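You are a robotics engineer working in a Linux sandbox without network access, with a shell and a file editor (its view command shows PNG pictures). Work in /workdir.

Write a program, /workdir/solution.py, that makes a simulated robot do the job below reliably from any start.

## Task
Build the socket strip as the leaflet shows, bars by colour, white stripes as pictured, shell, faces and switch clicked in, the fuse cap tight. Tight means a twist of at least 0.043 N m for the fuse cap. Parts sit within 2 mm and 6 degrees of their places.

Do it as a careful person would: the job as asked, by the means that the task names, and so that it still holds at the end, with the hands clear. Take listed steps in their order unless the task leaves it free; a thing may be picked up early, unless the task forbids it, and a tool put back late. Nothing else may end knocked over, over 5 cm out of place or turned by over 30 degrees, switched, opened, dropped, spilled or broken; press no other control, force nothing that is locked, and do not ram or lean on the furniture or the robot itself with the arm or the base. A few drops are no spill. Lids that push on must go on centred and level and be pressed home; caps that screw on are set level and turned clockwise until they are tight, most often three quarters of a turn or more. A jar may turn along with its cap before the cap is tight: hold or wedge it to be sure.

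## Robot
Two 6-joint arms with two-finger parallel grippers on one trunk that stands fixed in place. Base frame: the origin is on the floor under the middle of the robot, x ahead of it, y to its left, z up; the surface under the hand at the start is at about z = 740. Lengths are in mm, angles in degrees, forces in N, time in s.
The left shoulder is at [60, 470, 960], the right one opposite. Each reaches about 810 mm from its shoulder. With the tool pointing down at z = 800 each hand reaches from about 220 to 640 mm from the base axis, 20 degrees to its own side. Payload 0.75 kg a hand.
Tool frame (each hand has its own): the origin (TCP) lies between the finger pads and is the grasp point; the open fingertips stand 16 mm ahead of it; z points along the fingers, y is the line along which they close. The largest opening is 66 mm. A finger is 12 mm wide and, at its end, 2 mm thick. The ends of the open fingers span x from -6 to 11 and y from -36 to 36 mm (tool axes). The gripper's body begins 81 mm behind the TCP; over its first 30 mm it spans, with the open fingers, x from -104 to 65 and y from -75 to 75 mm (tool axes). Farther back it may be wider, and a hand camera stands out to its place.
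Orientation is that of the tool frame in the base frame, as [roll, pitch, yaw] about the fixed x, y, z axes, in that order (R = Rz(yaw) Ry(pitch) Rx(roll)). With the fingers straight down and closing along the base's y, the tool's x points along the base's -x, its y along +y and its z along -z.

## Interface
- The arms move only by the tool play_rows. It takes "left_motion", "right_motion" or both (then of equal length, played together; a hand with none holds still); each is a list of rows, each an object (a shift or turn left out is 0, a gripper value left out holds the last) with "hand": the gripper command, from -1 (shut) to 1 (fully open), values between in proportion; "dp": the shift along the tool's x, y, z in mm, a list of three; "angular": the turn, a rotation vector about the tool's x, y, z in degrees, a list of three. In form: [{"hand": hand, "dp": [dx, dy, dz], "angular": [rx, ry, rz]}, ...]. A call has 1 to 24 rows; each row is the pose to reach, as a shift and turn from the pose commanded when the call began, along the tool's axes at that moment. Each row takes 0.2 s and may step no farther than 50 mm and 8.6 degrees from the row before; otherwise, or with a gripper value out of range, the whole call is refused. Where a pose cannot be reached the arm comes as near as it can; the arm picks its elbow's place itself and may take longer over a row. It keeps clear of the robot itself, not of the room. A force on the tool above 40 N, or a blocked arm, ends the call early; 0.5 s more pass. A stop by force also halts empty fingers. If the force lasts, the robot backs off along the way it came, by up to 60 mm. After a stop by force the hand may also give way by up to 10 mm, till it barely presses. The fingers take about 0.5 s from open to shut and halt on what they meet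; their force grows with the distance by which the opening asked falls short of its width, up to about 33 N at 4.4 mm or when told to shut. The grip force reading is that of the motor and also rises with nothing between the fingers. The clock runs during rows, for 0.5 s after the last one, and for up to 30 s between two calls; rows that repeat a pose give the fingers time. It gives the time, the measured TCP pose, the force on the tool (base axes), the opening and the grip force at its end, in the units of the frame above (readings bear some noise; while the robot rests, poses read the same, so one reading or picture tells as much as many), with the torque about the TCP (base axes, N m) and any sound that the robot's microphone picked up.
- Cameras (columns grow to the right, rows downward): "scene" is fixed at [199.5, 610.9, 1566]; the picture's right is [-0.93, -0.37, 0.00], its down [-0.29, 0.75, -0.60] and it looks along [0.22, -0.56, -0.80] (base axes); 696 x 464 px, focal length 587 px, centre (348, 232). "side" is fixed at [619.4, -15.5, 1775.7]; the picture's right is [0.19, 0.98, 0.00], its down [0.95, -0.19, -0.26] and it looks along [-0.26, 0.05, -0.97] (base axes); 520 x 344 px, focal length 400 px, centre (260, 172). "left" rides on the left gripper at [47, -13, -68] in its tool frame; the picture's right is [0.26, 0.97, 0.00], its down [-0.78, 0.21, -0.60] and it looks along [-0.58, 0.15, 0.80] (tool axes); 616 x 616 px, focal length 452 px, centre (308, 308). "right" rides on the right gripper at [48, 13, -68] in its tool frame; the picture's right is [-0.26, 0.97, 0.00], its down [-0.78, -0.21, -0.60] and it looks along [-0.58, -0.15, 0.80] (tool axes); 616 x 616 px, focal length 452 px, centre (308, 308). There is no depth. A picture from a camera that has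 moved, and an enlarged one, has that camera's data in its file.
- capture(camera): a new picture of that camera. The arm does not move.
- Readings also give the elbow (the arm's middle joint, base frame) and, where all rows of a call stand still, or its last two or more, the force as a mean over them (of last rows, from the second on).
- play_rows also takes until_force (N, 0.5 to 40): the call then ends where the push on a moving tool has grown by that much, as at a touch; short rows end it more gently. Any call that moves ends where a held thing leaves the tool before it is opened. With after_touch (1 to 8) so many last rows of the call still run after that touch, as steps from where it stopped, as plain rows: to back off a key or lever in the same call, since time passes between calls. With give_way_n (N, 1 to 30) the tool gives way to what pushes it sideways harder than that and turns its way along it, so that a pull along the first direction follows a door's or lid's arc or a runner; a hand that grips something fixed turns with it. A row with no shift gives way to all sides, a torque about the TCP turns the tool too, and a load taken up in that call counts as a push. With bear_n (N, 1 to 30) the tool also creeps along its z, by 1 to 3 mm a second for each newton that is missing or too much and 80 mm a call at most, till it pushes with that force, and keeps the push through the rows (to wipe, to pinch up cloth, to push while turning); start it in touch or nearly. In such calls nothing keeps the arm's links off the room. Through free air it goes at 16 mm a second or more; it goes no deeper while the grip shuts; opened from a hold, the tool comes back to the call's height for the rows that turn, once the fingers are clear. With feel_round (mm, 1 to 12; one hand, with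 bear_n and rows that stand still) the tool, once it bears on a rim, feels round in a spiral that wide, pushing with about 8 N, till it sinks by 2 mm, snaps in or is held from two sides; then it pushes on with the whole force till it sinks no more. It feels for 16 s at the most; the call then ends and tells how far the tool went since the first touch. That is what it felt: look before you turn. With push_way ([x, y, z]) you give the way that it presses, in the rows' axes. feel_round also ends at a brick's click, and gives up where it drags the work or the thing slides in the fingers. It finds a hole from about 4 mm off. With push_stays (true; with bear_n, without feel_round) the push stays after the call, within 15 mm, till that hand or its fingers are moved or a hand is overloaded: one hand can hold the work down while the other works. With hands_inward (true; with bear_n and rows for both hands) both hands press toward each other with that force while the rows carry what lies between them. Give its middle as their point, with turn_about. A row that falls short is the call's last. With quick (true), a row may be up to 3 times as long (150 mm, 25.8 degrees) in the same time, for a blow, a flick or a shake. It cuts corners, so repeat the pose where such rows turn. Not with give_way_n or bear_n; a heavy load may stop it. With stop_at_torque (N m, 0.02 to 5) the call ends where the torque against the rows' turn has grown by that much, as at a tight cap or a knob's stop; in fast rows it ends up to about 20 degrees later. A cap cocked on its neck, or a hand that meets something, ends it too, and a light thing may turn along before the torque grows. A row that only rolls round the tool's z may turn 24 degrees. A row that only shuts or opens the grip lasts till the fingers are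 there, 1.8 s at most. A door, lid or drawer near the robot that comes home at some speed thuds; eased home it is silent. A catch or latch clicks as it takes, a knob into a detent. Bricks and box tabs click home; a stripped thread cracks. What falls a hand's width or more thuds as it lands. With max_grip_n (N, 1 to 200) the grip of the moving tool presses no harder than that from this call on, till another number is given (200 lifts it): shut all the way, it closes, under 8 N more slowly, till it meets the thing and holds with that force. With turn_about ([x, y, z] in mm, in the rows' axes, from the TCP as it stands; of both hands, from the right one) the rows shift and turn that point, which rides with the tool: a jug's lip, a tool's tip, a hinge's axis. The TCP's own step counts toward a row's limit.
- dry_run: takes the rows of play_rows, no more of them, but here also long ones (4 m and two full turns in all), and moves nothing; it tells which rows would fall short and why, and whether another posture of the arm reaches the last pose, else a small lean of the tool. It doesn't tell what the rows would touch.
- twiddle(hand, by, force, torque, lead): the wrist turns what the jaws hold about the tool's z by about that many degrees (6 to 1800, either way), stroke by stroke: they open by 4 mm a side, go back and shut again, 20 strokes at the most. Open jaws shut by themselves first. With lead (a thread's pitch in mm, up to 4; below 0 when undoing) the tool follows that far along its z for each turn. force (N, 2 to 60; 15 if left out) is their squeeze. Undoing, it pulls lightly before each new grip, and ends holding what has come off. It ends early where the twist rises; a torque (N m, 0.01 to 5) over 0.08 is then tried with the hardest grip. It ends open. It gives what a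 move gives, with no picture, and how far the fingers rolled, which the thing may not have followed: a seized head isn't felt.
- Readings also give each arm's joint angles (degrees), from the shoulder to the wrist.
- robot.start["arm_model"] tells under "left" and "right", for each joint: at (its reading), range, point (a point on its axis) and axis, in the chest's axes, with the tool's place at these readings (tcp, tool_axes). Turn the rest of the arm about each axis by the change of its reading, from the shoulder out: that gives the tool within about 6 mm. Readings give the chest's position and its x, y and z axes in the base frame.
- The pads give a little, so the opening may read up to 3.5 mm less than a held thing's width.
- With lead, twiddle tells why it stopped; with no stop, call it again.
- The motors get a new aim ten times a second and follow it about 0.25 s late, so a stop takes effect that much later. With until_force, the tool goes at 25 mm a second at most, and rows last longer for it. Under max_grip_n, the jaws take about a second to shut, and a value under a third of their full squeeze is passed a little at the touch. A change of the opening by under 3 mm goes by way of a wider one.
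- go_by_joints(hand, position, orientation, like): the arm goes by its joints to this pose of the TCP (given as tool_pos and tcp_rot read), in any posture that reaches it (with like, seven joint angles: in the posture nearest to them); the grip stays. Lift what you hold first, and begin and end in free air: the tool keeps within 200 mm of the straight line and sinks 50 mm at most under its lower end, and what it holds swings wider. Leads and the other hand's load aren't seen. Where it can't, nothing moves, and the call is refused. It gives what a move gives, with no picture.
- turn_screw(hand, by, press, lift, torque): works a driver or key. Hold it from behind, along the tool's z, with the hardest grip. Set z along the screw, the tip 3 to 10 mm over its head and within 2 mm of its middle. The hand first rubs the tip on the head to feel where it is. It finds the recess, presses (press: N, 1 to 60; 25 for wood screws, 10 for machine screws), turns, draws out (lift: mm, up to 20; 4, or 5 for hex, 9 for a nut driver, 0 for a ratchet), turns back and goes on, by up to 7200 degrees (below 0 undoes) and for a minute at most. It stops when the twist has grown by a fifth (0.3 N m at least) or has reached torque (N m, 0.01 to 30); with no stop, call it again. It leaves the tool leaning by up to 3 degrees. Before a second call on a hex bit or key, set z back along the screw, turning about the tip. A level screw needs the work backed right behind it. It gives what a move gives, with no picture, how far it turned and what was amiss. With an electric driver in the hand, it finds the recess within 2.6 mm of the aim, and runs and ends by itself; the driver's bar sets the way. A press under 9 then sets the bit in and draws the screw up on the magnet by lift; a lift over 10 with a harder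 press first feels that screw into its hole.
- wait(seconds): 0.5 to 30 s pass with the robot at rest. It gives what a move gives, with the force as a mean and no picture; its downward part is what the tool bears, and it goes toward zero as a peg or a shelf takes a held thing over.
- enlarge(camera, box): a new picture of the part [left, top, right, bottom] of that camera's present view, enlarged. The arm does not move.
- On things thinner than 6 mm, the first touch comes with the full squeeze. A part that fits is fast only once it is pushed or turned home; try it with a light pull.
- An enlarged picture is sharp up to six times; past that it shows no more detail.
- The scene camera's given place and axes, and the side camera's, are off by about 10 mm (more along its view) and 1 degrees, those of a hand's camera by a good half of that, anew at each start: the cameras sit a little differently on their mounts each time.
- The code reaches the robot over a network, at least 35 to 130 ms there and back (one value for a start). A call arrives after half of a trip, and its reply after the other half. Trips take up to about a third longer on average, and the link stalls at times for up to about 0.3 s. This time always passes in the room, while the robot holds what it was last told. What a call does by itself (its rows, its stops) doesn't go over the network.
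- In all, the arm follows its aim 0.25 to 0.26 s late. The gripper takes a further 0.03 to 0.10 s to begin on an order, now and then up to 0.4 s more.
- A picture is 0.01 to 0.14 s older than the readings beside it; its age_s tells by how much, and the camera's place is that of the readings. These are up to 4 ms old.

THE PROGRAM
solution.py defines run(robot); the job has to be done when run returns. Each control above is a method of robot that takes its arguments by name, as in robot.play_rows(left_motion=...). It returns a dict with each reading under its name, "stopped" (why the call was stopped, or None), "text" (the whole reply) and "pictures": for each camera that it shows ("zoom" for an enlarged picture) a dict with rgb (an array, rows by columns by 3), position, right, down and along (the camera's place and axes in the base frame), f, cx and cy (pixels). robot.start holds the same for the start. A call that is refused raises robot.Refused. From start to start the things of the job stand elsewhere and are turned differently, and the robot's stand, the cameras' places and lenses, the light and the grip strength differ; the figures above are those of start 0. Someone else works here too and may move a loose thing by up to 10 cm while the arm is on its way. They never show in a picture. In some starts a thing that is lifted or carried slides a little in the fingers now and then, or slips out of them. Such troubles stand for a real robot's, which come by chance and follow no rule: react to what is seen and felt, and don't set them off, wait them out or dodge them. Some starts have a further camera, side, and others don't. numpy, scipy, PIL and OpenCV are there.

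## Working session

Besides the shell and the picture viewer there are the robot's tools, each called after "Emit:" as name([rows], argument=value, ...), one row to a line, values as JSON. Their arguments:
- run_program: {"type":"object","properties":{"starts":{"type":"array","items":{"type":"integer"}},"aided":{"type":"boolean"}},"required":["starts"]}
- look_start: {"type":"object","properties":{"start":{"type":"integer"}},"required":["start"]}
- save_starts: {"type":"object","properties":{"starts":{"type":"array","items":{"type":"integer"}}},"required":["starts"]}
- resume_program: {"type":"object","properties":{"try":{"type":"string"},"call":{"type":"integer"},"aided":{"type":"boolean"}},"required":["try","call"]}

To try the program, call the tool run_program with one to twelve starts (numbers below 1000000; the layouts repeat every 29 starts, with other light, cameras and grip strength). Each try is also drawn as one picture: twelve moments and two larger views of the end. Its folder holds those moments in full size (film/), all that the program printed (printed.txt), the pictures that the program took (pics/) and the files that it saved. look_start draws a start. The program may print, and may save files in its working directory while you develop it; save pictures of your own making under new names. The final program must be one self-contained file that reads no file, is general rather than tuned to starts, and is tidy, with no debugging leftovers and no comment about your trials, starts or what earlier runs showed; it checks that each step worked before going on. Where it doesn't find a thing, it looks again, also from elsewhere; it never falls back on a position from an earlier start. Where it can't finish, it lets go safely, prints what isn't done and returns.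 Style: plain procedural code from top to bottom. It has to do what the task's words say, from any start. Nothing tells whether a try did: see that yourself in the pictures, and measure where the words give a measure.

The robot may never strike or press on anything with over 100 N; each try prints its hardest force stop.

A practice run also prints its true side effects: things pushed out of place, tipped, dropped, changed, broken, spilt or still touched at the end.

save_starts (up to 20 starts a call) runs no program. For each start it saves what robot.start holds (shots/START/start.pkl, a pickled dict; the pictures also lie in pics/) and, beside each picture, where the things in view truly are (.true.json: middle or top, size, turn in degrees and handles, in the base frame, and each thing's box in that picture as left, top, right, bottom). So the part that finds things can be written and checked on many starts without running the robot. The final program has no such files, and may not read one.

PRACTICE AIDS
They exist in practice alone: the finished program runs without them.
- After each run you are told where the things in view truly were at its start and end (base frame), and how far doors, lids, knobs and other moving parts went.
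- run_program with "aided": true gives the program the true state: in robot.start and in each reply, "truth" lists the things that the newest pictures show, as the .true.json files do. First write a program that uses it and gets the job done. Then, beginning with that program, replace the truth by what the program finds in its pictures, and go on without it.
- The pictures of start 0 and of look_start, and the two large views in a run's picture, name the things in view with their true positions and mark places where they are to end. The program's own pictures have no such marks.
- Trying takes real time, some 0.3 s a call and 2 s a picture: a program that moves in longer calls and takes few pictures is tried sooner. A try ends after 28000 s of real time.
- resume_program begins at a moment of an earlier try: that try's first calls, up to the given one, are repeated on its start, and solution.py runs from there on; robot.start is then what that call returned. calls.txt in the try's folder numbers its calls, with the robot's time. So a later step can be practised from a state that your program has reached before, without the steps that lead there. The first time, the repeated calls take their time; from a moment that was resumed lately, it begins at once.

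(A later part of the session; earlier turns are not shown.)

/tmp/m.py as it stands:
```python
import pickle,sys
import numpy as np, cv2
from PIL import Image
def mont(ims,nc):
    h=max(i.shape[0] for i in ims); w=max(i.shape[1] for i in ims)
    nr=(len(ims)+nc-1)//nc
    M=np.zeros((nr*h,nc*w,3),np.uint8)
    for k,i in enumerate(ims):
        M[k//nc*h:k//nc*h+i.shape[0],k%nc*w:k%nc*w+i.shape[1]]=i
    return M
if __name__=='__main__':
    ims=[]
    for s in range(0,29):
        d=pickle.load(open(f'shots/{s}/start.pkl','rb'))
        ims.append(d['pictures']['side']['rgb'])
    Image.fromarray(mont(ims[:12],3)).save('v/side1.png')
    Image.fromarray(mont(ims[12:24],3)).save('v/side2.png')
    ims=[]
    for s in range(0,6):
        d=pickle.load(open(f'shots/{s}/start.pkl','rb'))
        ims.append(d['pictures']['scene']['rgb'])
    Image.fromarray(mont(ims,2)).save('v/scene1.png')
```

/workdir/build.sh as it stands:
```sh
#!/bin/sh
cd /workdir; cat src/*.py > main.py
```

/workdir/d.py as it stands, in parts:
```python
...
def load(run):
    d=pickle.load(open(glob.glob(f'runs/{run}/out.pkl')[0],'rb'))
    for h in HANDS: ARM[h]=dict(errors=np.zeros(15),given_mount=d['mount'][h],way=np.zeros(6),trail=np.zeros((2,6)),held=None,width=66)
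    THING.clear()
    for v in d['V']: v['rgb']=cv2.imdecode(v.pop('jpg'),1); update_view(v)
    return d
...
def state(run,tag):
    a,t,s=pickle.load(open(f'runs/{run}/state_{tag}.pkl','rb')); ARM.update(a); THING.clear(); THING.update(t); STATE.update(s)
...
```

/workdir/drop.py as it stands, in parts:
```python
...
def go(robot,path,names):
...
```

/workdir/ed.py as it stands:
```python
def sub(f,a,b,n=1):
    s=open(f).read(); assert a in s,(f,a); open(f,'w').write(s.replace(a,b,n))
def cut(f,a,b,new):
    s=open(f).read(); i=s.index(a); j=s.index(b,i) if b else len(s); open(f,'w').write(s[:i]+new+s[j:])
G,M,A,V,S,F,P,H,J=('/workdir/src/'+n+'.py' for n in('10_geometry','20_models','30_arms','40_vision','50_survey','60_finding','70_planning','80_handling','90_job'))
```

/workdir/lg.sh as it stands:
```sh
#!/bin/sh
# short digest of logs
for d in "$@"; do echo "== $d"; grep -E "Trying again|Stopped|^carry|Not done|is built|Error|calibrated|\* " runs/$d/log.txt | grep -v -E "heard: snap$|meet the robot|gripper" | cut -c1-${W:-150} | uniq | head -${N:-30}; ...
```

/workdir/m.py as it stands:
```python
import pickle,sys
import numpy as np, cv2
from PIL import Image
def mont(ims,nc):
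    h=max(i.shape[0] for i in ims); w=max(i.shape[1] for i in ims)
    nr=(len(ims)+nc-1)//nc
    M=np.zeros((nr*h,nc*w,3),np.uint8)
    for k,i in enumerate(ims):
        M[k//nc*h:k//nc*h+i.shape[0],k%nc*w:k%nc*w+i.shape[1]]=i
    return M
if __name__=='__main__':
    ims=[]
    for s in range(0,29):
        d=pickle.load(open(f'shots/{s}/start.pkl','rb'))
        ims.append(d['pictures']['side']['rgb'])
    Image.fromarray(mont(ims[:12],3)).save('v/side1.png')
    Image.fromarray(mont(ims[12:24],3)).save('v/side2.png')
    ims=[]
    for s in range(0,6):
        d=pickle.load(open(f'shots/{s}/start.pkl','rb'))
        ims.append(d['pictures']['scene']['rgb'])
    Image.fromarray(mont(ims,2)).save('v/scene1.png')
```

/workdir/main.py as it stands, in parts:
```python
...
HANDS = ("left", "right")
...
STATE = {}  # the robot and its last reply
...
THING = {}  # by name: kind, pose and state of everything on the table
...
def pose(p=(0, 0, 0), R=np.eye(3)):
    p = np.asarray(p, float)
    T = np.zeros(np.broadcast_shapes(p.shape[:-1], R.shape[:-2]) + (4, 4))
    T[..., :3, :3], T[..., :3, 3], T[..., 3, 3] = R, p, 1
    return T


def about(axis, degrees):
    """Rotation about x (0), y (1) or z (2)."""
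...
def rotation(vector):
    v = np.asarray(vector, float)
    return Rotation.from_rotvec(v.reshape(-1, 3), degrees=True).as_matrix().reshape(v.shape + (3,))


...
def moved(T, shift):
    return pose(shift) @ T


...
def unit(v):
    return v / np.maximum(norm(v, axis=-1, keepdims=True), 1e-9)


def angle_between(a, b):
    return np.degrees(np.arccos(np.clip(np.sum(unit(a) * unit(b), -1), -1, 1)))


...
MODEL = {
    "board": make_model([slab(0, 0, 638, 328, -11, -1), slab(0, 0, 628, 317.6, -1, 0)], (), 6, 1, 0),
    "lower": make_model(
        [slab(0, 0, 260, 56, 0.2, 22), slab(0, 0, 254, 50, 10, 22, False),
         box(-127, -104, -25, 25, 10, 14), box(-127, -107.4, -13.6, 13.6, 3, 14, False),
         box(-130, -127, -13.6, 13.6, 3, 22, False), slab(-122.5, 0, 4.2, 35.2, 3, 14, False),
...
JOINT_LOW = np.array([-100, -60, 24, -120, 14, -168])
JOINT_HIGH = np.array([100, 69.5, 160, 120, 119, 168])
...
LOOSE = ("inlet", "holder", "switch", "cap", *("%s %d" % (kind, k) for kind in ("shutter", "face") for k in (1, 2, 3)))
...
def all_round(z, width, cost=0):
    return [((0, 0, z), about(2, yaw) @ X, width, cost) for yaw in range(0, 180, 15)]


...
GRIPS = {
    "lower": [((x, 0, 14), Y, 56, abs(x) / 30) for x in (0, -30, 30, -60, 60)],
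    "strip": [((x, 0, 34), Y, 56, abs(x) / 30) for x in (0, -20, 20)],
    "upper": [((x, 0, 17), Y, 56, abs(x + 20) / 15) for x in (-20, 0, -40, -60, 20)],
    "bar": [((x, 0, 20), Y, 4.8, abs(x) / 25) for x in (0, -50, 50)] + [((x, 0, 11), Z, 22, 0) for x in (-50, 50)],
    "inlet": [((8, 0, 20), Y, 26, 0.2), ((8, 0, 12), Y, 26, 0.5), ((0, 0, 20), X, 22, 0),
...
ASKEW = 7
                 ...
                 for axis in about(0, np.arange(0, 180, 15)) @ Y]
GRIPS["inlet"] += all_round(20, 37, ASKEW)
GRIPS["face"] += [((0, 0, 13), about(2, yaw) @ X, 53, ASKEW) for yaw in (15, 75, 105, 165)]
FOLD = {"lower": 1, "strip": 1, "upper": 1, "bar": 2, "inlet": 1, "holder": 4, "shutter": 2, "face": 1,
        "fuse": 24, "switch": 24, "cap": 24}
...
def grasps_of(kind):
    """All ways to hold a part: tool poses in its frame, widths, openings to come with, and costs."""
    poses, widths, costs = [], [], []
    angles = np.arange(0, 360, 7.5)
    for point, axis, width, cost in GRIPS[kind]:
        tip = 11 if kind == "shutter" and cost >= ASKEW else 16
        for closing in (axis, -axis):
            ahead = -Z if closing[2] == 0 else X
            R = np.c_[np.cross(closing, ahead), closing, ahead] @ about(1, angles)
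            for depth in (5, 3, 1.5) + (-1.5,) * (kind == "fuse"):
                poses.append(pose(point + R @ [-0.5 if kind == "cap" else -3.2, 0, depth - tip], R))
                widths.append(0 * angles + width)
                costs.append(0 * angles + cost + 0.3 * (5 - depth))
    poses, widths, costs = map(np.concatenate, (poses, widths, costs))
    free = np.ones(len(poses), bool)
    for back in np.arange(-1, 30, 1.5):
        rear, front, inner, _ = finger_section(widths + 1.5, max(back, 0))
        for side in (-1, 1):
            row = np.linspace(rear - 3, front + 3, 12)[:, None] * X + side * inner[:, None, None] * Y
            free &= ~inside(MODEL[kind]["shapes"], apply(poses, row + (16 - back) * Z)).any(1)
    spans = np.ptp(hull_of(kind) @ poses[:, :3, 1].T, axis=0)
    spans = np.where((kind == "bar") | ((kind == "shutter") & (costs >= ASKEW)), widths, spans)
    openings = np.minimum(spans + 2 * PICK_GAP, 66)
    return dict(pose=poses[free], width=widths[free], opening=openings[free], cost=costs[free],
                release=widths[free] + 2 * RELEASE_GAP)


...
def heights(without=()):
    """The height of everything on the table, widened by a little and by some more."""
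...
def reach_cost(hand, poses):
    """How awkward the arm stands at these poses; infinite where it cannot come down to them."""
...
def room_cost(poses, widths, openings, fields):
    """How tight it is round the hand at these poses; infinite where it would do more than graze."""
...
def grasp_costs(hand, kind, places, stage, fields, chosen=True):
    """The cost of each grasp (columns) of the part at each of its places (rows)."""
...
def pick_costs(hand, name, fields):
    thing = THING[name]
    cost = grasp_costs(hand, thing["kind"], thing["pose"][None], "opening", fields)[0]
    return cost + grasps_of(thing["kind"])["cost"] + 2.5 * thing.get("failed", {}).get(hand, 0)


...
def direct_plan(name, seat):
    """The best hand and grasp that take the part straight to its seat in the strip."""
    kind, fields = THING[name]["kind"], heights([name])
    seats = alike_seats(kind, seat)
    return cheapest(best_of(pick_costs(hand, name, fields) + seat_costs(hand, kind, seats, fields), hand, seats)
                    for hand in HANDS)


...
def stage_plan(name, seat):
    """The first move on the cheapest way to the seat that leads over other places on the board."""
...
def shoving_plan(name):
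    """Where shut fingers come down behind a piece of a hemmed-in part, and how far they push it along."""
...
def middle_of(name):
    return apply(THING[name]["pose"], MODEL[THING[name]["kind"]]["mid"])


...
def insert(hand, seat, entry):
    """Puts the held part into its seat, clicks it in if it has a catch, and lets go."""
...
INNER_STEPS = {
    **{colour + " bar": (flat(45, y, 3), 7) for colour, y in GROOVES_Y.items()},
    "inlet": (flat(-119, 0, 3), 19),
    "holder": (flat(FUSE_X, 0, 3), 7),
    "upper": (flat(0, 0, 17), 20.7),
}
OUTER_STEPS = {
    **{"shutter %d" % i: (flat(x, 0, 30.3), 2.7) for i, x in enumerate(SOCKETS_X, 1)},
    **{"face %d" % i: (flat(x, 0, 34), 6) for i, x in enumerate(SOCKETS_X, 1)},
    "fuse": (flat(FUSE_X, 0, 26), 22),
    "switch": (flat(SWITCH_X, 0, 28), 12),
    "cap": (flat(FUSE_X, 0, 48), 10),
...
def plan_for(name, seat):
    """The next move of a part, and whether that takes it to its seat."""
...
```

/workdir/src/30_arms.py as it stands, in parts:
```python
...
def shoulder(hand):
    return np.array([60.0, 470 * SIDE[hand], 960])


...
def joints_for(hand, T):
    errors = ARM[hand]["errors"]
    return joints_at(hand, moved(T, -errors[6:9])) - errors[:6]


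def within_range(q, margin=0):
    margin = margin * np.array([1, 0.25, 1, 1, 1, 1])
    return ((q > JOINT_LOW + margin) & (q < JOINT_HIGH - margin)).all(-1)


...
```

```bash
cd /workdir && export OPENBLAS_NUM_THREADS=1; cat d.py | head -30; sed -n '/^def field_cells/,$p' src/70_planning.py; dmesg 2>/dev/null | tail -3; free -m; cat /sys/fs/cgroup/memory.events /sys/fs/cgroup/memory.peak 2>/dev/null
```

```text
from main import *
import main, pickle, glob, json, time
from m import mont
from PIL import Image
np.set_printoptions(precision=2,suppress=True,linewidth=170)
def load(run):
    d=pickle.load(open(glob.glob(f'runs/{run}/out.pkl')[0],'rb'))
    for h in HANDS: ARM[h]=dict(errors=np.zeros(15),given_mount=d['mount'][h],way=np.zeros(6),trail=np.zeros((2,6)),held=None,width=66)
    THING.clear()
    for v in d['V']: v['rgb']=cv2.imdecode(v.pop('jpg'),1); update_view(v)
    return d
def draw(view,model,T,im=None,col=(255,0,255),screens=()):
    im=view['rgb'].copy() if im is None else im
    for u in edges_in_view(view,MODEL[model] if isinstance(model,str) else model,T,screens)[1]: cv2.circle(im,(int(u[0]*8),int(u[1]*8)),5,col,-1,cv2.LINE_AA,3)
    return im
def show(ims,nc,name='a',scale=1):
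    M=mont(ims,nc)
    if scale!=1: M=cv2.resize(M,None,fx=scale,fy=scale,interpolation=cv2.INTER_AREA)
    Image.fromarray(M).save(f'v/{name}.png')
def truth(s):
    th={}
    for f in glob.glob(f'shots/{s%29}/pics/*.true.json'):
        for t in json.load(open(f))['things']: th[(t['name'],tuple(t['centre']))]=t
    return list(th.values())
def setup(run):
    d=load(run)
    for h in HANDS: ARM[h]['errors']=d['errors'][h]
    for v in d['V']: update_view(v)
    STATE['board']=d['L']['board']
    for k in('lower','upper'): THING[k]=dict(kind=k,pose=d['L'][k])
def field_cells(points):
    cells = np.clip(np.round(points[..., :2] - FIELD_LOW).astype(int), 0, FIELD_SIZE - 1)
    return cells[..., 0], cells[..., 1]


def heights(without=()):
    """The height of everything on the table, widened by a little and by some more."""
    local = apply(inv(STATE["board"]), np.dstack([*np.indices(FIELD_SIZE) + FIELD_LOW[:, None, None],
                                                  np.zeros(FIELD_SIZE)]))
    beyond = (abs(local[..., :2]) - MODEL["board"]["high"][:2]).max(2)
    field = np.where(beyond < 0, BOARD_Z, TABLE_Z + 1.5).astype(np.float32)
    for name, thing in THING.items():
        if name not in without and thing["pose"] is not None:
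            points = apply(thing["pose"], skin_of(thing["kind"]))
            np.maximum.at(field, field_cells(points), points[:, 2].astype(np.float32))
    return [cv2.dilate(field, cv2.getStructuringElement(cv2.MORPH_ELLIPSE, (size, size)))
            for size in (3, 9)]


def reach_cost(hand, poses):
    """How awkward the arm stands at these poses; infinite where it cannot come down to them."""
    q = joints_for(hand, poses)
    tilt = angle_between(poses[..., :3, 2], -Z)
    cost = (tilt / 30) ** 2 + np.maximum(abs(q[..., 5]) - 140, 0) / 30
    cost += np.maximum(50 - q[..., 2], 0) / 15 + np.maximum(36 - q[..., 2], 0) / 4
    good = within_range(q, 4) & within_range(joints_for(hand, moved(poses, 40 * Z))) & (tilt < 56)
    gap = body_gap(poses[good])
    cost[good] += np.where(gap > 12, np.maximum(35 - gap, 0) / 10, np.inf)
    return np.where(good, cost + (slant(hand, poses) / 25) ** 2, np.inf)


def slant(hand, poses):
    """How much flatter than from an upright tool the camera looks; depth is then hard to judge."""
    along = mount(hand)[:3, 2]
    return np.maximum(angle_between(poses[..., :3, :3] @ along, -Z) - angle_between(along, Z), 0)


def room_cost(poses, widths, openings, fields):
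    """How tight it is round the hand at these poses; infinite where it would do more than graze."""
    points = np.r_[HAND_POINTS, HAND_POINTS[:64]]
    gaps = np.where(np.arange(len(points)) < len(HAND_POINTS), openings[:, None], widths[:, None])
    gaps *= np.r_[HAND_SPREAD, HAND_SPREAD[:64]][:, 1]
    x, y, z = (poses[:, k, :3] @ points.T + poses[:, k, 1:2] * gaps + poses[:, k, 3:] for k in range(3))
    cells = (x - FIELD_LOW[0] + 0.5).astype(int) * FIELD_SIZE[1] + (y - FIELD_LOW[1] + 0.5).astype(int)
    z -= 0.05 * (16 - points[:, 2])
    near, far = ((z - field.take(cells, mode="clip")).min(1) for field in fields)
    cost = np.clip(2.5 - near, 0, 2) / 2 + np.clip(1 - far, 0, 3) / 2 + 4 * np.maximum(0.8 - near, 0)
    return np.where(near > -1.3, cost, np.inf)


def grasp_costs(hand, kind, places, stage, fields, chosen=True):
    """The cost of each grasp (columns) of the part at each of its places (rows)."""
    grasps, widths, openings = (grasps_of(kind)[key] for key in ("pose", "width", stage))
    cost = np.full((len(places), len(grasps)), np.inf, np.float32)
    up = places[:, 2, :3]
    level = abs(up @ grasps[:, :3, 1].T) < (0.7 if len(places) == 1 else 0.4)
    i, j = np.nonzero((up @ grasps[:, :3, 2].T < -0.55) & level & chosen)
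    poses = places[i] @ grasps[j]
    value = reach_cost(hand, poses) + (poses[:, 2, 1] / 0.35) ** 2
    for part in np.array_split(np.flatnonzero(np.isfinite(value)), len(value) // 500 + 1):
        value[part] += room_cost(poses[part], widths[j[part]], openings[j[part]], fields) if fields else 0
    cost[i, j] = value
    return cost


def alike_seats(kind, seat):
    return seat @ flat(0, 0, 0, np.arange(FOLD[kind]) * 360 / FOLD[kind])


def best_of(total, hand, places):
    i, j = np.unravel_index(total.argmin(), total.shape)
    return dict(cost=total[i, j], hand=hand, grasp=j, place=places[i])


def cheapest(plans):
    return min(plans, key=lambda plan: plan["cost"])


def pick_costs(hand, name, fields):
    thing = THING[name]
    cost = grasp_costs(hand, thing["kind"], thing["pose"][None], "opening", fields)[0]
    return cost + grasps_of(thing["kind"])["cost"] + 2.5 * thing.get("failed", {}).get(hand, 0)


def seat_costs(hand, kind, seats, fields):
    """A seat is hit best with an upright tool. The cap needs one, since the wrist has to turn it."""
    grasps = grasps_of(kind)
    tilt = angle_between(grasps["pose"][:, :3, 2], -Z)
    fitting = (grasps["cost"] < ASKEW) & ((tilt < 1) | (kind != "cap"))
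    cost = grasp_costs(hand, kind, THING["lower"]["pose"] @ seats, "release", fields, fitting)
    return cost + np.float32((tilt / 18) ** 2 + (slant(hand, grasps["pose"]) / 10) ** 2)


def direct_plan(name, seat):
    """The best hand and grasp that take the part straight to its seat in the strip."""
    kind, fields = THING[name]["kind"], heights([name])
    seats = alike_seats(kind, seat)
    return cheapest(best_of(pick_costs(hand, name, fields) + seat_costs(hand, kind, seats, fields), hand, seats)
                    for hand in HANDS)


def free_room(fields, level=BOARD_Z):
    """For each cell, how far a bare surface of this height reaches round it."""
    return cv2.distanceTransform(np.uint8(abs(fields[0] - level) < 2), cv2.DIST_L2, 5)


def stretch(hand, points):
    """How far the points lie beyond the easy reach of an upright tool."""
    return np.maximum(norm(points[..., :2] - shoulder(hand)[:2], axis=-1) - 560, 0) / 50


def free_spots(fields, radius):
    """Bare places on the board, for either hand and for both."""
    cells = np.mgrid[250:600:10, -350:350:10].reshape(2, -1).T
    room = free_room(fields)[field_cells(cells)] - radius
    left, right = (stretch(hand, cells) for hand in HANDS)
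    crowding = np.where(room > 9, np.maximum(35 - room, 0) / 20, np.inf)
    spots = []
    for cost in (left + right, 3 * left + right, left + 3 * right) * 2:
        if np.isfinite(crowding).any():
            spots.append(cells[(cost + crowding).argmin()])
            crowding[norm(cells - spots[-1], axis=1) < 45] = np.inf
    if not spots:
        raise Trouble("the board has no free place")
    return np.array(spots)


def resting(kind, down, spots):
    """The part on the board at these spots, turned every way, with this side of it downward."""
    R = about(2, np.arange(0, 360, 15)) @ swing(down, -Z)
    low = (hull_of(kind) @ R[0, 2]).min()
    p = np.c_[spots, np.full(len(spots), BOARD_Z - low)][:, None] - R @ MODEL[kind]["mid"] * [1, 1, 0]
    return pose(p, R).reshape(-1, 4, 4)


def tipping_angle(kind):
    skin = skin_of(kind)
    return np.degrees(np.arctan2(np.ptp(skin[skin[:, 2] < 1, :2], axis=0).min() / 2, skin[:, 2].mean()))


def ways_down(kind, down):
    """How a part may be let go: its lowest side, the way in which it then rests, and a dislike.

    The first way is upright. From a small lean it drops back upright; from its side it tumbles.
    """
    tilt = angle_between(down, -Z)
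    side = unit(down * [1, 1, 0]) if 5 < tilt < 175 else X

    def leaning(angle, turn=0):
        return rotation(angle * np.cross(about(2, turn) @ side, Z)) @ -Z

    ways = [(-Z, 0, 0)]
    if tilt > 50:
        ways.append((down, 1, 0))
    ways += [(leaning(share * tipping_angle(kind)), 0, 8 * share) for share in (0.3, 0.6)
             if share * tipping_angle(kind) < tilt]
    return ways + [(leaning(angle, turn), None, angle / 4) for angle in (90, 105)
                   for turn in (0, 90, 180, 270) if angle < tilt - 25]


def stage_plan(name, seat):
    """The first move on the cheapest way to the seat that leads over other places on the board."""
    kind, fields = THING[name]["kind"], heights([name])
    down, dislike = -THING[name]["pose"][2, :3], grasps_of(kind)["cost"]
    spots = free_spots(fields, radius_of(name) if down[2] > -0.7 else norm(MODEL[kind]["high"][:2]))
    first = {hand: pick_costs(hand, name, fields) for hand in HANDS}
    onward = {hand: seat_costs(hand, kind, alike_seats(kind, seat), fields).min(0) for hand in HANDS}
    ways = ways_down(kind, down)
    places = np.array([resting(kind, lowest, spots) for lowest, _, _ in ways])
    costs = {hand: np.array([grasp_costs(hand, kind, some, "opening", fields,
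                                         np.isfinite(first[hand]) | (rests is not None))
                             for some, (_, rests, _) in zip(places, ways)]) for hand in HANDS}
    for _ in range(3):
        later = np.min([(costs[hand][:2] + dislike + onward[hand]).min(2) for hand in HANDS], 0)
        later = np.float32([extra + (np.zeros(places.shape[1]) if rests is None else later[rests])
                            for _, rests, extra in ways])
        via = {hand: (costs[hand] + later[..., None]).reshape(later.size, -1) for hand in HANDS}
        onward = {hand: np.minimum(onward[hand], via[hand].min(0) + 2) for hand in HANDS}
    return cheapest(best_of(via[hand] + np.float32(first[hand]), hand, places.reshape(-1, 4, 4)) for hand in HANDS)


def fetching_plan(name):
    """Puts a fallen bar on a bare place that both hands reach: upright, flat, or so that it topples."""
    fields, down = heights([name]), -THING[name]["pose"][2, :3]
    room, cells = free_room(fields), np.mgrid[290:560:15, -300:300:15].reshape(2, -1).T
    roll = 0 if down[2] < -0.9 else 158 if down[2] > 0.7 else 90
    places = resting("bar", about(0, np.copysign(roll, down[1])) @ -Z, cells[room[field_cells(cells)] > 12])
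    spare = room[field_cells(apply(places, hull_of("bar")))].min(1, initial=30)
    effort = np.where(spare > 4, sum(stretch(hand, places[:, :3, 3]) for hand in HANDS) - spare / 3, np.inf)
    best, plans = np.argsort(effort)[:200], []
    for hand in HANDS:
        first = pick_costs(hand, name, fields)
        total = grasp_costs(hand, "bar", places[best], "opening", fields, np.isfinite(first))
        plans.append(best_of(total + first + effort[best, None], hand, places[best]))
    return cheapest(plans)


def handover_plan(name, seat):
    """One hand picks up a lying bar and holds it upright in the air; the other takes it by its middle."""
    fields, grasps, plans = heights([name]), grasps_of("bar"), []
    edgewise = (abs(grasps["pose"][:, 2, 1]) > 0.99) & (grasps["cost"] < ASKEW)
    central = abs(apply(grasps["pose"], 16 * Z)[:, 0]) < 10
    x, y, yaw = np.mgrid[370:451:40, 60:121:60, 0:360:15].reshape(3, -1)
    for giver, taker in (HANDS, HANDS[::-1]):
        shown = flat(x, y * SIDE[taker], BOARD_Z + 150, yaw)
        first = np.where(edgewise, pick_costs(giver, name, fields), np.inf)
        onward = seat_costs(taker, "bar", alike_seats("bar", seat), fields) + np.where(central, grasps["cost"], np.inf)
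        taking = grasp_costs(taker, "bar", shown, "opening", None, np.isfinite(onward.min(0))) + onward.min(0)
        some = np.argsort(first)[:30]
        poses = shown[:, None] @ grasps["pose"][some]
        aside = angle_between(poses[..., :3, 2], 0.4 * X + SIDE[taker] * Y)
        good = within_range(joints_for(giver, poses), 8) & (body_gap(poses) > 30) & (aside < 50)
        total = np.where(good, aside / 20, np.inf) + first[some] + taking.min(1)[:, None]
        i, j = np.unravel_index(total.argmin(), total.shape)
        second = taking[i].argmin()
        plans.append(dict(cost=total[i, j], hand=giver, grasp=some[j], shown=poses[i, j], taker=taker,
                          second=second, place=alike_seats("bar", seat)[onward[:, second].argmin()]))
    return cheapest(plans)


def fingertip_plan(spots, fields):
    """The hand and the tool's pose at the first spot with which shut fingers best reach all these spots."""
    yaw, tilt = (a.ravel() for a in np.meshgrid(np.arange(0, 360, 15), np.arange(-30, 16, 7.5)))
    poses = np.array([downward(spot, yaw, tilt) for spot in spots]) @ pose([-3.2, 0, -16])
    room = np.max([room_cost(some, 0 * tilt, 0 * tilt, fields) for some in poses], 0)
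    return cheapest(best_of((reach_cost(hand, poses).max(0) + room)[:, None], hand, poses[0]) for hand in HANDS)


def way_out(name, fields):
    """The shift along which a hemmed-in part can slide to where it is best picked up."""
    kind, T = THING[name]["kind"], THING[name]["pose"]
    hull = apply(T, hull_of(kind))
    shifts = about(2, np.arange(0, 360, 5))[:, None, :, 0] * np.arange(0, 161, 4)[:, None]
    cells = field_cells(hull + shifts[..., None, :])
    clash = (cv2.erode(fields[0], np.ones((5, 5)))[cells] > hull[:, 2] + 2).mean(2)
    passable = np.minimum.accumulate(clash <= clash[:, :1] + 0.02, axis=1)
    level = BOARD_Z if hull[:, 2].min() > TABLE_Z + 6 else TABLE_Z
    effort = (norm(shifts, axis=2) / 100 - free_room(fields, level)[cells].clip(0, 25).mean(2) / 4)[passable]
    best = np.argsort(effort)[:200:4]
    shifts = shifts[passable][best]
    picks = [grasp_costs(hand, kind, moved(T, shifts), "opening", fields) + grasps_of(kind)["cost"] for hand in HANDS]
    return shifts[(np.min(picks, (0, 2)).clip(0, 30) + effort[best]).argmin()]


def shoving_plan(name):
    """Where shut fingers come down behind a piece of a hemmed-in part, and how far they push it along."""
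    fields, middle = heights([name]), middle_of(name)
    shift = way_out(name, fields)
    axes = about(2, np.degrees(np.arctan2(shift[1], shift[0])))
    skin = (apply(THING[name]["pose"], skin_of(THING[name]["kind"])) - middle) @ axes
    level = skin[:, 2].min() + 2.2
    skin, plans = skin[skin[:, 2] > level, :2], [dict(cost=np.inf)]
    for along, aside in np.mgrid[-90:60:3, -9:10:3].reshape(2, -1).T:
        ahead = skin[abs(skin[:, 1] - aside) < 2.5, 0] - along
        if norm(shift) > 8 and 7 < ahead[ahead > -7].min(initial=99) < 11:
            start, way = middle + axes @ [along, aside, level], shift + 6 * axes[:, 0]
            plan = fingertip_plan(np.linspace(start, start + way, 12), fields)
            plans.append(dict(plan, cost=plan["cost"] + abs(aside) / 3, way=way))
    return cheapest(plans)


def spare_place(hand):
    """Where to put down what the hand holds: upright on a bare spot, else where it came from."""
    arm = ARM[hand]
    if arm["held"] not in LOOSE:
        return arm["origin"]
    kind, fields = THING[arm["held"]]["kind"], heights([arm["held"]])
    places = resting(kind, -Z, free_spots(fields, radius_of(arm["held"])))
    chosen = np.arange(len(grasps_of(kind)["cost"])) == arm["grasp"]
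    cost = grasp_costs(hand, kind, places, "opening", fields, chosen).min(1)
    return places[cost.argmin()] if np.isfinite(cost.min()) else arm["origin"]


def widest_opening(name, goal, width, least):
    """The widest opening with which the fingers can come down round the part as freely."""
    openings = np.minimum(least + np.arange(0, 13, 4), 66)
    cost = room_cost(np.array([goal] * 4), np.full(4, width), openings, heights([name]))
    return openings[(cost - 0.1 * np.arange(4)).argmin()]


def strip_names():
    return ["lower"] + [name for name, thing in THING.items() if thing.get("seat") is not None]


def strip_in_the_way(name):
    """Whether a part that lies beside the strip could be gripped much better without it."""
    costs = [min(pick_costs(hand, name, fields).min() for hand in HANDS)
             for fields in (heights([name]), heights([name] + strip_names()))]
    local = apply(inv(THING["lower"]["pose"]), middle_of(name))
    return costs[1] + 3 < costs[0] and (abs(local) > MODEL["lower"]["high"])[:2].any()


def strip_plan(steps, must):
    """A place for the strip from which these steps are easier; its cost is the change in effort."""
    strip, fields = THING["lower"], heights(strip_names())
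    x, y, yaw = np.mgrid[270:540:10, -200:260:15, -180:180:15].reshape(3, -1)
    places = np.r_[strip["pose"][None], flat(x, y, BOARD_Z, yaw + yaw_of(strip["pose"]))]
    room = free_room(fields)[field_cells(apply(places, spread(204, 15) * 102 * X))].min(1) - 28
    effort = np.where(room > 14, np.maximum(28 - room, 0) / 7, np.inf) + np.r_[0, abs(yaw) / 60]
    for name in steps:
        local = abs(apply(inv(places), middle_of(name))[:, :2]) - MODEL["lower"]["high"][:2]
        effort += np.maximum(radius_of(name) / 2 + 40 - norm(np.maximum(local, 0), axis=1), 0) / 4 * (name in LOOSE)
    effort[0] = 0 if lies_on_board(strip["pose"]) and not must else 99
    for name, (seat, _) in steps.items():
        far = {hand: stretch(hand, (places @ seat)[:, :3, 3]) ** 2 for hand in HANDS}
        if name == "cap":
            far = {hand: 20 * far[hand] for hand in HANDS}
        effort += np.min([far[hand] + min(stretch(hand, middle_of(name)) ** 2 / 3, 3) for hand in HANDS], 0)
    best = np.argsort(effort[1:])[:300] + 1
    plans = []
    for hand in HANDS:
        first = pick_costs(hand, "lower", fields)
        total = grasp_costs(hand, strip["kind"], places[best], "release", fields, np.isfinite(first))
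        plans.append(best_of((total + first) / 2 + (effort[best] - effort[0])[:, None], hand, places[best]))
    return cheapest(plans)


               total        used        free      shared  buff/cache   available
Mem:            3984         333        3709          13         131        3651
Swap:              0           0           0
```

```bash
cd /workdir && export OPENBLAS_NUM_THREADS=1; cat > m1.py <<'E'
from d import *
import resource,time
state('054_start109','inlet')
main.say=print
t=time.time()
p,f=plan_for('holder',INNER_STEPS['holder'][0]) if 'reply' in STATE else (stage_plan('holder',INNER_STEPS['holder'][0]),0)
print(p['cost'],p['hand'],time.time()-t,resource.getrusage(0).ru_maxrss/1e3)
E
timeout 200 python m1.py
```

```text
4.271487 left 5.718684434890747 665.552
```

```bash
cd /workdir && export OPENBLAS_NUM_THREADS=1; cat > m1.py <<'E'
from d import *
state('054_start117','fuse')
n='switch'; print(middle_of(n),[shoulder(h) for h in HANDS], STATE['board'][:3,3], MODEL['board']['high'])
f=heights([n]); g=grasps_of(n); P=THING[n]['pose']@g['pose']; tilt=angle_between(P[:,:3,2],-Z)
for h in HANDS:
    print(h,pick_costs(h,n,f).min(), grasp_costs(h,n,THING[n]['pose'][None],'opening',None).min())
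    q=joints_for(h,P)
    for lo in range(20,80,5):
        s=(tilt>=lo)&(tilt<lo+5)
        a=s&within_range(q,4); b=a&within_range(joints_for(h,moved(P,40*Z))); a0=s&within_range(q,0)
        rc=room_cost(P[b],g['width'][b],g['opening'][b],f) if b.any() else [np.inf]
        print('  ',lo,s.sum(),a0.sum(),a.sum(),b.sum(),np.min(rc), q[a][:,2].max() if a.any() else None)
print(shoving_plan(n)['cost'])
E
timeout 200 python m1.py; sed -n '/^def within_range/,/^def /p' src/*.py; grep -n "RANGE\|LIMITS" src/30_arms.py | head -5; grep -n "switch" runs/054_start117/log.txt | head -4; ./lg.sh 054_start117 | tail -40 | cut -c1-200
```

```text
[654.08 -27.97 752.5 ] [array([ 60., 470., 960.]), array([  60., -470.,  960.])] [474.78  70.7  751.  ] [319. 164.   0.]
left inf inf
   20 288 0 0 0 inf None
   25 144 0 0 0 inf None
   30 144 0 0 0 inf None
   35 288 0 0 0 inf None
   40 144 0 0 0 inf None
   45 144 0 0 0 inf None
   50 288 0 0 0 inf None
   55 144 0 0 0 inf None
   60 144 0 0 0 inf None
   65 288 0 0 0 inf None
   70 144 0 0 0 inf None
   75 144 0 0 0 inf None
right inf inf
   20 288 0 0 0 inf None
   25 144 0 0 0 inf None
   30 144 0 0 0 inf None
   35 288 0 0 0 inf None
   40 144 0 0 0 inf None
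   45 144 0 0 0 inf None
   50 288 11 0 0 inf None
   55 144 0 0 0 inf None
   60 144 0 0 0 inf None
   65 288 0 0 0 inf None
   70 144 0 0 0 inf None
   75 144 0 0 0 inf None
inf
def within_range(q, margin=0):
    margin = margin * np.array([1, 0.25, 1, 1, 1, 1])
    return ((q > JOINT_LOW + margin) & (q < JOINT_HIGH - margin)).all(-1)


def tool(hand):
11:examine switch 0.55 [654.1 -28.  752.2] tilt 0.0 -0.0
12:  [4] find_parts switch 0.55 [0. 0. 0.] [-0. -0. -0.] sd [1. 1. 1.]
562:switch direct left inf t 1784.1
564:Trying again: no grip takes the switch to its seat
== 054_start117
calibrated [17, 12] 33
carry lower left -5.8 [500. 145. 751.] -89.0 tilt 0.0
Trying again: the holder does not go in
carry lower left -8.9 [440.  25. 751.] -102.0 tilt 0.0
Trying again: the shutter 1 is not home
carry shutter 2 left 6.4 [360.   0. 751.] 90.0 tilt 0.0
Trying again: the fingers did not close on the shutter 2
carry shutter 2 left 8.8 [360.   0. 751.] 90.0 tilt 0.0
Trying again: the shutter 2 does not go in
Trying again: the shutter 2 is not home
carry face 2 right 5.8 [ 498.2 -118.3  757.7] -135.0 tilt 19.0
Trying again: no grip takes the switch to its seat
Stopped: the switch could not be put in
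Not done: switch, cap
```

```bash
cd /workdir && export OPENBLAS_NUM_THREADS=1; cat > m1.py <<'E'
from d import *
state('054_start117','fuse')
n='switch'; print(JOINT_LOW,JOINT_HIGH)
f=heights([n]); g=grasps_of(n); P=THING[n]['pose']@g['pose']; tilt=angle_between(P[:,:3,2],-Z)
h='right'
q=joints_for(h,P); a=within_range(q,0)
for k in np.flatnonzero(a): print(k,tilt[k].round(),q[k],g['cost'][k],(inv(THING[n]['pose'])@P[k]@[0,0,16,1])[:3],joints_for(h,moved(P[k],40*Z)),room_cost(P[k:k+1],g['width'][k:k+1],g['opening'][k:k+1],f))
# reach of tips by tilt
sh=shoulder(h); u=unit((middle_of(n)-sh)*[1,1,0])
for t in (30,37.5,45,52.5,60,67.5):
  for z in (758,798):
    best=None
    for r in range(660,800,2):
        for yaw in (0,180):
            T=pose(np.r_[(sh+r*u)[:2],z],rotation(t*np.cross(u,Z))@about(2,np.degrees(np.arctan2(u[1],u[0]))+yaw)@about(1,180))@pose(-16*Z)
            qq=joints_for(h,T)
            if within_range(qq,0): best=(r,yaw,qq.round())
    print(t,z,best)
print(norm((middle_of(n)-sh)[:2]))
E
timeout 200 python m1.py; sed -n '/^def joints_for/,/^def /p;/^def joints_at/,/^def /p;/^def raised/,/^def /p' src/*.py
```

```text
[-100  -60   24 -120   14 -168] [100.   69.5 160.  120.  119.  168. ]
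2393 53.0 [ 38.69  69.42  44.14 -27.52  18.22  25.51] 0.6 [ 3.75  2.16 19.71] [ 38.69  64.41  46.31 -23.88  20.83  21.69] [5.01]
2441 53.0 [ 38.7   68.93  44.99 -28.1   17.91  26.12] 1.05 [ 2.72  1.57 20.63] [ 38.7   63.95  47.07 -24.25  20.56  22.09] [0.91]
2503 53.0 [  38.74   68.94   46.23  -30.3    16.82 -151.59] 0.6 [ 0.37  0.22 14.63] [  38.74   63.85   48.5   -25.97   19.35 -156.09] [inf]
2551 53.0 [  38.76   68.46   47.03  -30.96   16.53 -150.9 ] 1.05 [-0.66 -0.38 15.55] [  38.76   63.41   49.22  -26.39   19.1  -155.65] [inf]
2729 53.0 [ 34.35  69.19  44.44  28.5   19.12 -40.4 ] 1.05 [ 2.22  2.22 20.63] [ 34.35  64.2   46.55  24.31  21.65 -35.99] [0.91]
2791 53.0 [ 34.3   69.19  45.69  30.86  18.08 137.13] 0.6 [ 0.31  0.31 14.63] [ 34.3   64.1   47.99  26.21  20.48 141.98] [inf]
2839 53.0 [ 34.27  68.72  46.49  31.56  17.81 136.39] 1.05 [-0.54 -0.54 15.55] [ 34.27  63.66  48.72  26.68  20.24 141.49] [inf]
5897 53.0 [ 38.7   69.41  44.71 -28.43  17.73  26.45] 1.55 [ 2.72  1.57 17.13] [ 38.7   64.35  46.96 -24.59  20.29  22.45] [inf]
5959 53.0 [  38.74   69.42   45.94  -30.67   16.64 -151.21] 1.1 [ 0.37  0.22 11.13] [  38.74   64.26   48.37  -26.35   19.09 -155.7 ] [inf]
6007 53.0 [  38.76   68.95   46.75  -31.35   16.36 -150.5 ] 1.55 [-0.66 -0.38 12.05] [  38.76   63.82   49.1   -26.78   18.83 -155.24] [inf]
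6295 53.0 [ 34.27  69.2   46.21  31.96  17.65 135.97] 1.55 [-0.54 -0.54 12.05] [ 34.27  64.07  48.59  27.11  19.99 141.03] [inf]
30 758 (700, 0, array([37., 69., 34., -2., 50., -4.]))
30 798 (706, 0, array([37., 69., 26., -2., 57., -4.]))
37.5 758 (720, 0, array([37., 69., 36., -2., 39., -4.]))
37.5 798 (728, 0, array([37., 69., 29., -2., 47., -4.]))
45 758 (734, 0, array([37., 69., 41., -2., 27., -4.]))
45 798 (746, 0, array([37., 69., 32., -2., 36., -4.]))
52.5 758 (744, 0, array([37., 69., 45., -2., 16., -4.]))
52.5 798 (758, 0, array([37., 69., 38., -2., 23., -4.]))
60 758 None
60 798 None
67.5 758 None
67.5 798 None
740.4874548093433
def joints_at(hand, T):
    """The inverse of pose_at. Beyond its reach the arm is stretched toward the pose."""
    wrist = T[..., :3, 3] - T[..., :3, 2] * WRIST_TO_TCP - shoulder(hand)
    upper, crook = norm(UPPER_ARM), np.arctan2(UPPER_ARM[0], UPPER_ARM[2])
    waist = np.degrees(np.arctan2(wrist[..., 1], wrist[..., 0]))
    cosine = (np.sum(wrist**2, -1) - upper**2 - FOREARM**2) / (2 * upper * FOREARM)
    bend = np.arccos(np.clip(cosine, -1, 1))
    lean = np.arctan2(norm(wrist[..., :2], axis=-1), wrist[..., 2])
    lean = lean - np.arctan2(FOREARM * np.sin(bend), upper + FOREARM * np.cos(bend))
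    M = np.swapaxes(about(2, waist) @ about(1, np.degrees(lean + bend)), -1, -2) @ T[..., :3, :3]
    s = -SIDE[hand]
    return np.degrees(np.stack([
        s * np.radians(waist), lean - crook, bend + crook, s * np.arctan2(M[..., 1, 2], M[..., 0, 2]),
        np.arccos(np.clip(M[..., 2, 2], -1, 1)), s * np.arctan2(M[..., 2, 1], -M[..., 2, 0])], -1))


def true_pose(hand, q, errors=None):
def joints_for(hand, T):
    errors = ARM[hand]["errors"]
    return joints_at(hand, moved(T, -errors[6:9])) - errors[:6]


def within_range(q, margin=0):
def raised(hand, T, points, level):
    """The pose above T with all points above the level, drawn in to stay within reach."""
    T = moved(T, Z * max(0, level - apply(T, points)[:, 2].min()))
    while body_gap(T) < 10:
        T = moved(T, 5 * Z)
    inward = unit((shoulder(hand) - T[:3, 3] + T[:3, 2] * WRIST_TO_TCP) * [1, 1, 0])
    while joints_for(hand, T)[2] < JOINT_LOW[2]:
        T = moved(T, 3 * inward)
    return T


def travel(hand, goal, grip=None, level=BOARD_Z + 80):
```

```bash
cd /workdir && export OPENBLAS_NUM_THREADS=1; python - <<'E'
import pickle,glob
s=pickle.load(open(sorted(glob.glob('shots/*/start.pkl'))[0],'rb'))
m=s['arm_model']['right']; print([j['range'] for j in (m['joints'] if 'joints' in m else m)] if not isinstance(m,dict) or 'joints' in m else m)
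E
cat > e1.py <<'E'
from ed import *
sub(P,'''    good = within_range(q, 4) & within_range(''','''    cost += 4 * ~within_range(q, 4) + 2 * ~within_range(q, 2.5)
    good = within_range(q, 1) & within_range(''')
sub(P,'''    i, j = np.nonzero((up @ grasps[:, :3, 2].T < -0.55) & level & chosen)
    poses = places[i] @ grasps[j]
    value = reach_cost(hand, poses) + (poses[:, 2, 1] / 0.35) ** 2
    for part in np.array_split(np.flatnonzero(np.isfinite(value)), len(value) // 500 + 1):
        value[part] += room_cost(poses[part], widths[j[part]], openings[j[part]], fields) if fields else 0
    cost[i, j] = value
    return cost
''','''    pairs = np.array(np.nonzero((up @ grasps[:, :3, 2].T < -0.55) & level & chosen))
    for i, j in np.array_split(pairs, pairs.shape[1] // 1000 + 1, 1):
        poses = places[i] @ grasps[j]
        value = reach_cost(hand, poses) + (poses[:, 2, 1] / 0.35) ** 2
        some = np.isfinite(value)
        if fields and some.any():
            value[some] += room_cost(poses[some], widths[j[some]], openings[j[some]], fields)
        cost[i, j] = value
    return cost
''')
sub(P,'''GRIPS["inlet"] += all_round(20, 37, ASKEW)
''','''GRIPS["inlet"] += all_round(20, 37, ASKEW)
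GRIPS["switch"] += all_round(21.5, 22, ASKEW)
''')
E
python e1.py; ./build.sh; cat > m1.py <<'E'
from d import *
import resource,time,tracemalloc
mem=lambda: resource.getrusage(0).ru_maxrss//1000
print(mem())
state('054_start109','inlet')
t=time.time(); tracemalloc.start()
p=direct_plan('holder',INNER_STEPS['holder'][0]); print(p['cost'],mem(),tracemalloc.get_traced_memory())
p=stage_plan('holder',INNER_STEPS['holder'][0])
print(p['cost'],p['hand'],time.time()-t,mem(),tracemalloc.get_traced_memory())
state('054_start117','fuse'); n='switch'; T0=THING[n]['pose']; u=unit((middle_of(n)-shoulder('right'))*[1,1,0])
for dd in (0,3,6,9):
    THING[n]['pose']=moved(T0,dd*u); t=time.time()
    p=stage_plan(n,OUTER_STEPS[n][0]); G=grasps_of(n); print(dd,direct_plan(n,OUTER_STEPS[n][0])['cost'],p['cost'],p['hand'],G['cost'][p['grasp']],(G['pose'][p['grasp']]@[0,0,16,1])[:3],joints_for('right',THING[n]['pose']@G['pose'][p['grasp']]),p['place'][:3,3],time.time()-t,mem(),tracemalloc.get_traced_memory())
E
timeout 400 python m1.py; grep -n "1784.1" runs/054_start117/calls.txt
```

```text
{'at': [60.01, 11.3, 0.0, 72.67, 0.03, 97.19, 59.77], 'range': [[-175.0, 175.0], [-104.0, 70.0], [0.0, 0.0], [2.0, 178.0], [-175.0, 175.0], [-105.0, 126.0], [-175.0, 175.0]], 'point': [[60.0, -470.0, -48.0], [60.0, -470.0, 0.0], [60.0, -470.0, 0.0], [118.6, -368.5, 282.5], [218.0, -196.2, 303.5], [267.7, -110.1, 314.0], [266.6, -111.9, 209.3]], 'axis': [[0.0, 0.0, 1.0], [-0.8661, 0.4998, 0.0], [0.0, 0.0, 0.0], [-0.8661, 0.4998, 0.0], [0.4971, 0.8613, 0.105], [-0.8661, 0.4998, 0.0006], [-0.0107, -0.0173, -0.9998]], 'slides': [False, False, False, False, False, False, False], 'tcp': [265.7, -113.6, 114.3], 'tool_axes': [[-0.9999, -0.0034, 0.0099], [-0.0036, 0.9998, -0.0173], [-0.0099, -0.0173, -0.9998]]}
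110
8.579009771347046 170 (8514216, 60548696)
4.271487 left 6.3790671825408936 198 (8734223, 69061706)
0 67.72391109466552 23.118946 right 1.05 [ 2.72  1.57 20.63] [ 38.7   68.93  44.99 -28.1   17.91  26.12] [360. 150. 751.] 12.30297565460205 211 (13615920, 74162242)
3 inf inf left 0.0 [ 0.  -3.2 14. ] [ 36.57  78.07  11.42  -2.16  93.   122.22] [360.   0. 751.] 11.311022281646729 211 (13618440, 74164762)
6 inf inf left 0.0 [ 0.  -3.2 14. ] [ 36.57  78.08  11.42  -2.16  93.   122.22] [360.   0. 751.] 12.154576063156128 211 (13620438, 74166850)
9 inf inf left 0.0 [ 0.  -3.2 14. ] [ 36.57  78.08  11.42  -2.16  93.   122.22] [360.   0. 751.] 11.497838258743286 211 (13622777, 74169099)
1001:1001 1784.1 s play_rows
1002:1002 1784.1 s enlarge
```

```bash
cd /workdir && export OPENBLAS_NUM_THREADS=1; cat > e1.py <<'E'
from ed import *
sub(P,'''GRIPS["switch"] += all_round(21.5, 22, ASKEW)
''','''GRIPS["switch"] += all_round(17, 22, ASKEW)
''')
sub(P,'''tip = 11 if kind == "shutter" and cost >= ASKEW else 16''','''tip = {"shutter": 11, "switch": 21}.get(kind, 16) if cost >= ASKEW else 16''')
E
python e1.py; ./build.sh; sed -i 's/^state(.054_start109.*/state("054_start109","inlet")/; /holder/d' m1.py; sed -i '/^print(p\[/d' m1.py; timeout 400 python m1.py
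cat > m2.py <<'E'
from d import *
for f in sorted(glob.glob('runs/04[5-8]*/state_survey.pkl')+glob.glob('runs/05*/state_survey.pkl')):
    run=f.split('/')[1]; state(run,'survey'); o=[]
    for n in LOOSE:
        r=min(norm((middle_of(n)-shoulder(h))[:2]) for h in HANDS)
        if r>700: o.append((n,round(r),round(middle_of(n)[2])))
    print(run,int(run.split('start')[1])%29,o)
E
python m2.py
```

```text
110
0 67.72391109466552 23.118946 right 1.05 [ 2.72  1.57 20.63] [ 38.7   68.93  44.99 -28.1   17.91  26.12] [360. 150. 751.] 13.460902214050293 198 (7215299, 67760733)
3 inf 27.473835 right 8.05 [-0.72 -0.41 21.67] [ 38.75  68.5   45.66 -28.62  17.71  26.68] [360. 100. 751.] 10.596860885620117 198 (7222837, 67764614)
6 inf inf left 0.0 [ 0.  -3.2 14. ] [ 36.57  78.08  11.42  -2.16  93.   122.22] [360.   0. 751.] 11.221583127975464 198 (7228008, 67771810)
9 inf inf left 0.0 [ 0.  -3.2 14. ] [ 36.57  78.08  11.42  -2.16  93.   122.22] [360.   0. 751.] 11.356809616088867 198 (7229954, 67776372)
045_start33 4 [('shutter 1', 712, 758)]
045_start39 10 []
045_start45 16 []
045_start54 25 [('holder', 730, 774)]
048_start37 8 [('shutter 2', 712, 747)]
048_start46 17 []
048_start53 24 []
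048_start63 5 [('shutter 1', 724, 758)]
052_start102 15 [('holder', 701, 774), ('shutter 1', 718, 758)]
052_start105 18 []
052_start116 0 []
052_start88 1 [('switch', 742, 753), ('shutter 1', 709, 758)]
052_start89 2 []
052_start98 11 []
054_start109 22 [('holder', 716, 774)]
054_start110 23 []
054_start113 26 [('holder', 726, 774)]
054_start115 28 []
054_start117 1 [('switch', 740, 753), ('shutter 2', 709, 758)]
054_start145 0 []
054_start92 5 [('shutter 1', 724, 758)]
054_start95 8 [('shutter 2', 712, 747)]
```

```bash
cd /workdir && cat > solution.py <<'E'
import sys; sys.path.insert(0,"/workdir")
from drop import *
def run(robot):
    pf=main.plan_for; k=[0]
    def plan_for(*a):
        k[0]+=1
        if k[0]>5: raise SystemExit
        return pf(*a)
    main.plan_for=plan_for
    try: go(robot,'/workdir/runs/054_start117/state_fuse.pkl',['switch'])
    except SystemExit: pass
E
```

```text
(no output)
```

Emit:
resume_program(try="054_start117", call=1002)

```text
start 117: the program ran to its end; ended at 1873 s after 46 calls; force stops 0; side effects: none; picture: runs/055_start117/film.png
truly, at the start (base frame, mm): lower shell middle [502.0, 67.0, 762.0], turned -89.0 degrees; brown contact bar middle [349.0, 282.0, 764.0], turned -89.0 degrees; green contact bar middle [384.0, 282.0, 764.0], turned -89.0 degrees; blue contact bar middle [419.0, 283.0, 764.0], turned -89.0 degrees; power inlet middle [563.0, 312.0, 763.0], turned 12.0 degrees; fuse holder middle [582.0, 222.0, 773.0], turned 130.0 degrees; ceramic fuse middle [352.0, -105.0, 769.0], turned -89.0 degrees; safety shutter middle [588.0, -6.0, 757.0], turned 110.0 degrees; safety shutter middle [353.0, 128.0, 757.0], turned -163.0 degrees; safety shutter middle [398.0, -312.0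, 749.0], turned 100.0 degrees; upper shell middle [407.0, 65.0, 762.0], turned -89.0 degrees; switch button middle [650.0, -34.0, 752.0], turned -60.0 degrees; fuse cap middle [361.0, -267.0, 749.0], turned 2.0 degrees; socket face middle [494.0, -114.0, 758.0], turned -89.0 degrees; socket face middle [545.0, -209.0, 758.0], turned 65.0 degrees; socket face middle [643.0, -181.0, 756.0], turned -90.0 degrees
truly, at the end (base frame, mm): lower shell middle [435.0, 18.0, 762.0], turned -103.0 degrees; brown contact bar middle [412.0, -23.0, 765.0], turned -103.0 degrees; green contact bar middle [426.0, -26.0, 765.0], turned -103.0 degrees; blue contact bar middle [440.0, -29.0, 765.0], turned -102.0 degrees; power inlet middle [462.0, 134.0, 766.0], turned -102.0 degrees; fuse holder middle [453.0, 98.0, 776.0], turned 77.0 degrees; ceramic fuse middle [454.0, 98.0, 793.0], turned 173.0 degrees; safety shutter middle [426.0, -27.0, 789.0], turned 77.0 degrees; upper shell middle [435.0, 18.0, 780.0], turned -103.0 degrees; switch button middle [447.0, 69.0, 792.0], turned -161.0 degrees; fuse cap middle [361.0, -267.0, 749.0], turned 2.0 degrees; socket face middle [436.0, 23.0, 793.0], turned -102.0 degrees; socket face middle [415.0, -75.0, 793.0], turned -102.0 degrees; socket face middle [425.0, -26.0, 793.0], turned -103.0 degrees; grey work board middle [472.0, 66.0, 752.0], turned -89.0 degrees; card tray left outer wall middle [367.0, -422.0, 742.0], turned to 0.0 degrees (shut 90.0, open 0.0)
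truly, parts that move: card tray left outer wall turns from 90 (shut) to 0 (open) degrees: 0 at the start, 0 to 0 on the way, 0 at the end
all done
```

```bash
cd /workdir; grep -v "sees_strip\|twist" runs/055_start117/log.txt | cut -c1-200 | head -70
```

```text
switch direct right 67.7 t 1784.1
carry switch right 23.1 [360. 150. 751.] 60.0 tilt 0.0
  [1] sight_part switch 0.41 [ 2.1 -1.1 -1.6] [-0.1 -0.4  0. ] sd [0.4 0.1 0.2]
   at grasp [1.3 0.5 0.8] 20
   closed 20.5 22.0 [ 0.2  0.9 -0.6]
  [2] pick switch 0.38 [0.2 0.7 1.9] [ 0.8 -0.5 -0. ] sd [1. 1. 1.]
   in hand 0.38 0.37 change 0.3 [ 0.2 -0.   0.1] [ 0.  -0.2 -0. ]
  [3] set_down switch 0.37 [-0.4  0.   0.1] [ 0.2 -0.1  0.1] sd [1. 1. 1.]
switch direct left 0.2 t 1829.3
  [4] sight_part switch 0.44 [ 0.2 -0.3 -0.2] [ 0.1 -0.2 -0. ] sd [0.1 0.1 0.4]
   at grasp [-0.  -1.3 -0.3] 20
   closed 20.3 22.0 [ 0.5 -0.3 -0.2]
  [5] pick switch 0.43 [ 0.8  0.6 -0.1] [ 0.5 -0.7 -0.1] sd [1. 1. 1.]
   in hand 0.43 0.35 change 0.8 [-0.1  0.   0.7] [-0.2 -0.3 -0. ]
  [6] insert switch 0.35 [ 0.1 -0.1 -1.3] [-0.3  0.1 -0.1] sd [1. 1. 1.]
   peck [0. 0. 0.] [0.8 0.2 8.1] [ 0.6 -0.1  1.9]
      on [0.7 0.4 3.2] [ 0.9 -0.3  1.7]
      * heard: snap
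   press 8 [448.3  70.  808.1] [ 1.4 -2.2 11.2]
dump switch t 1873.0
```

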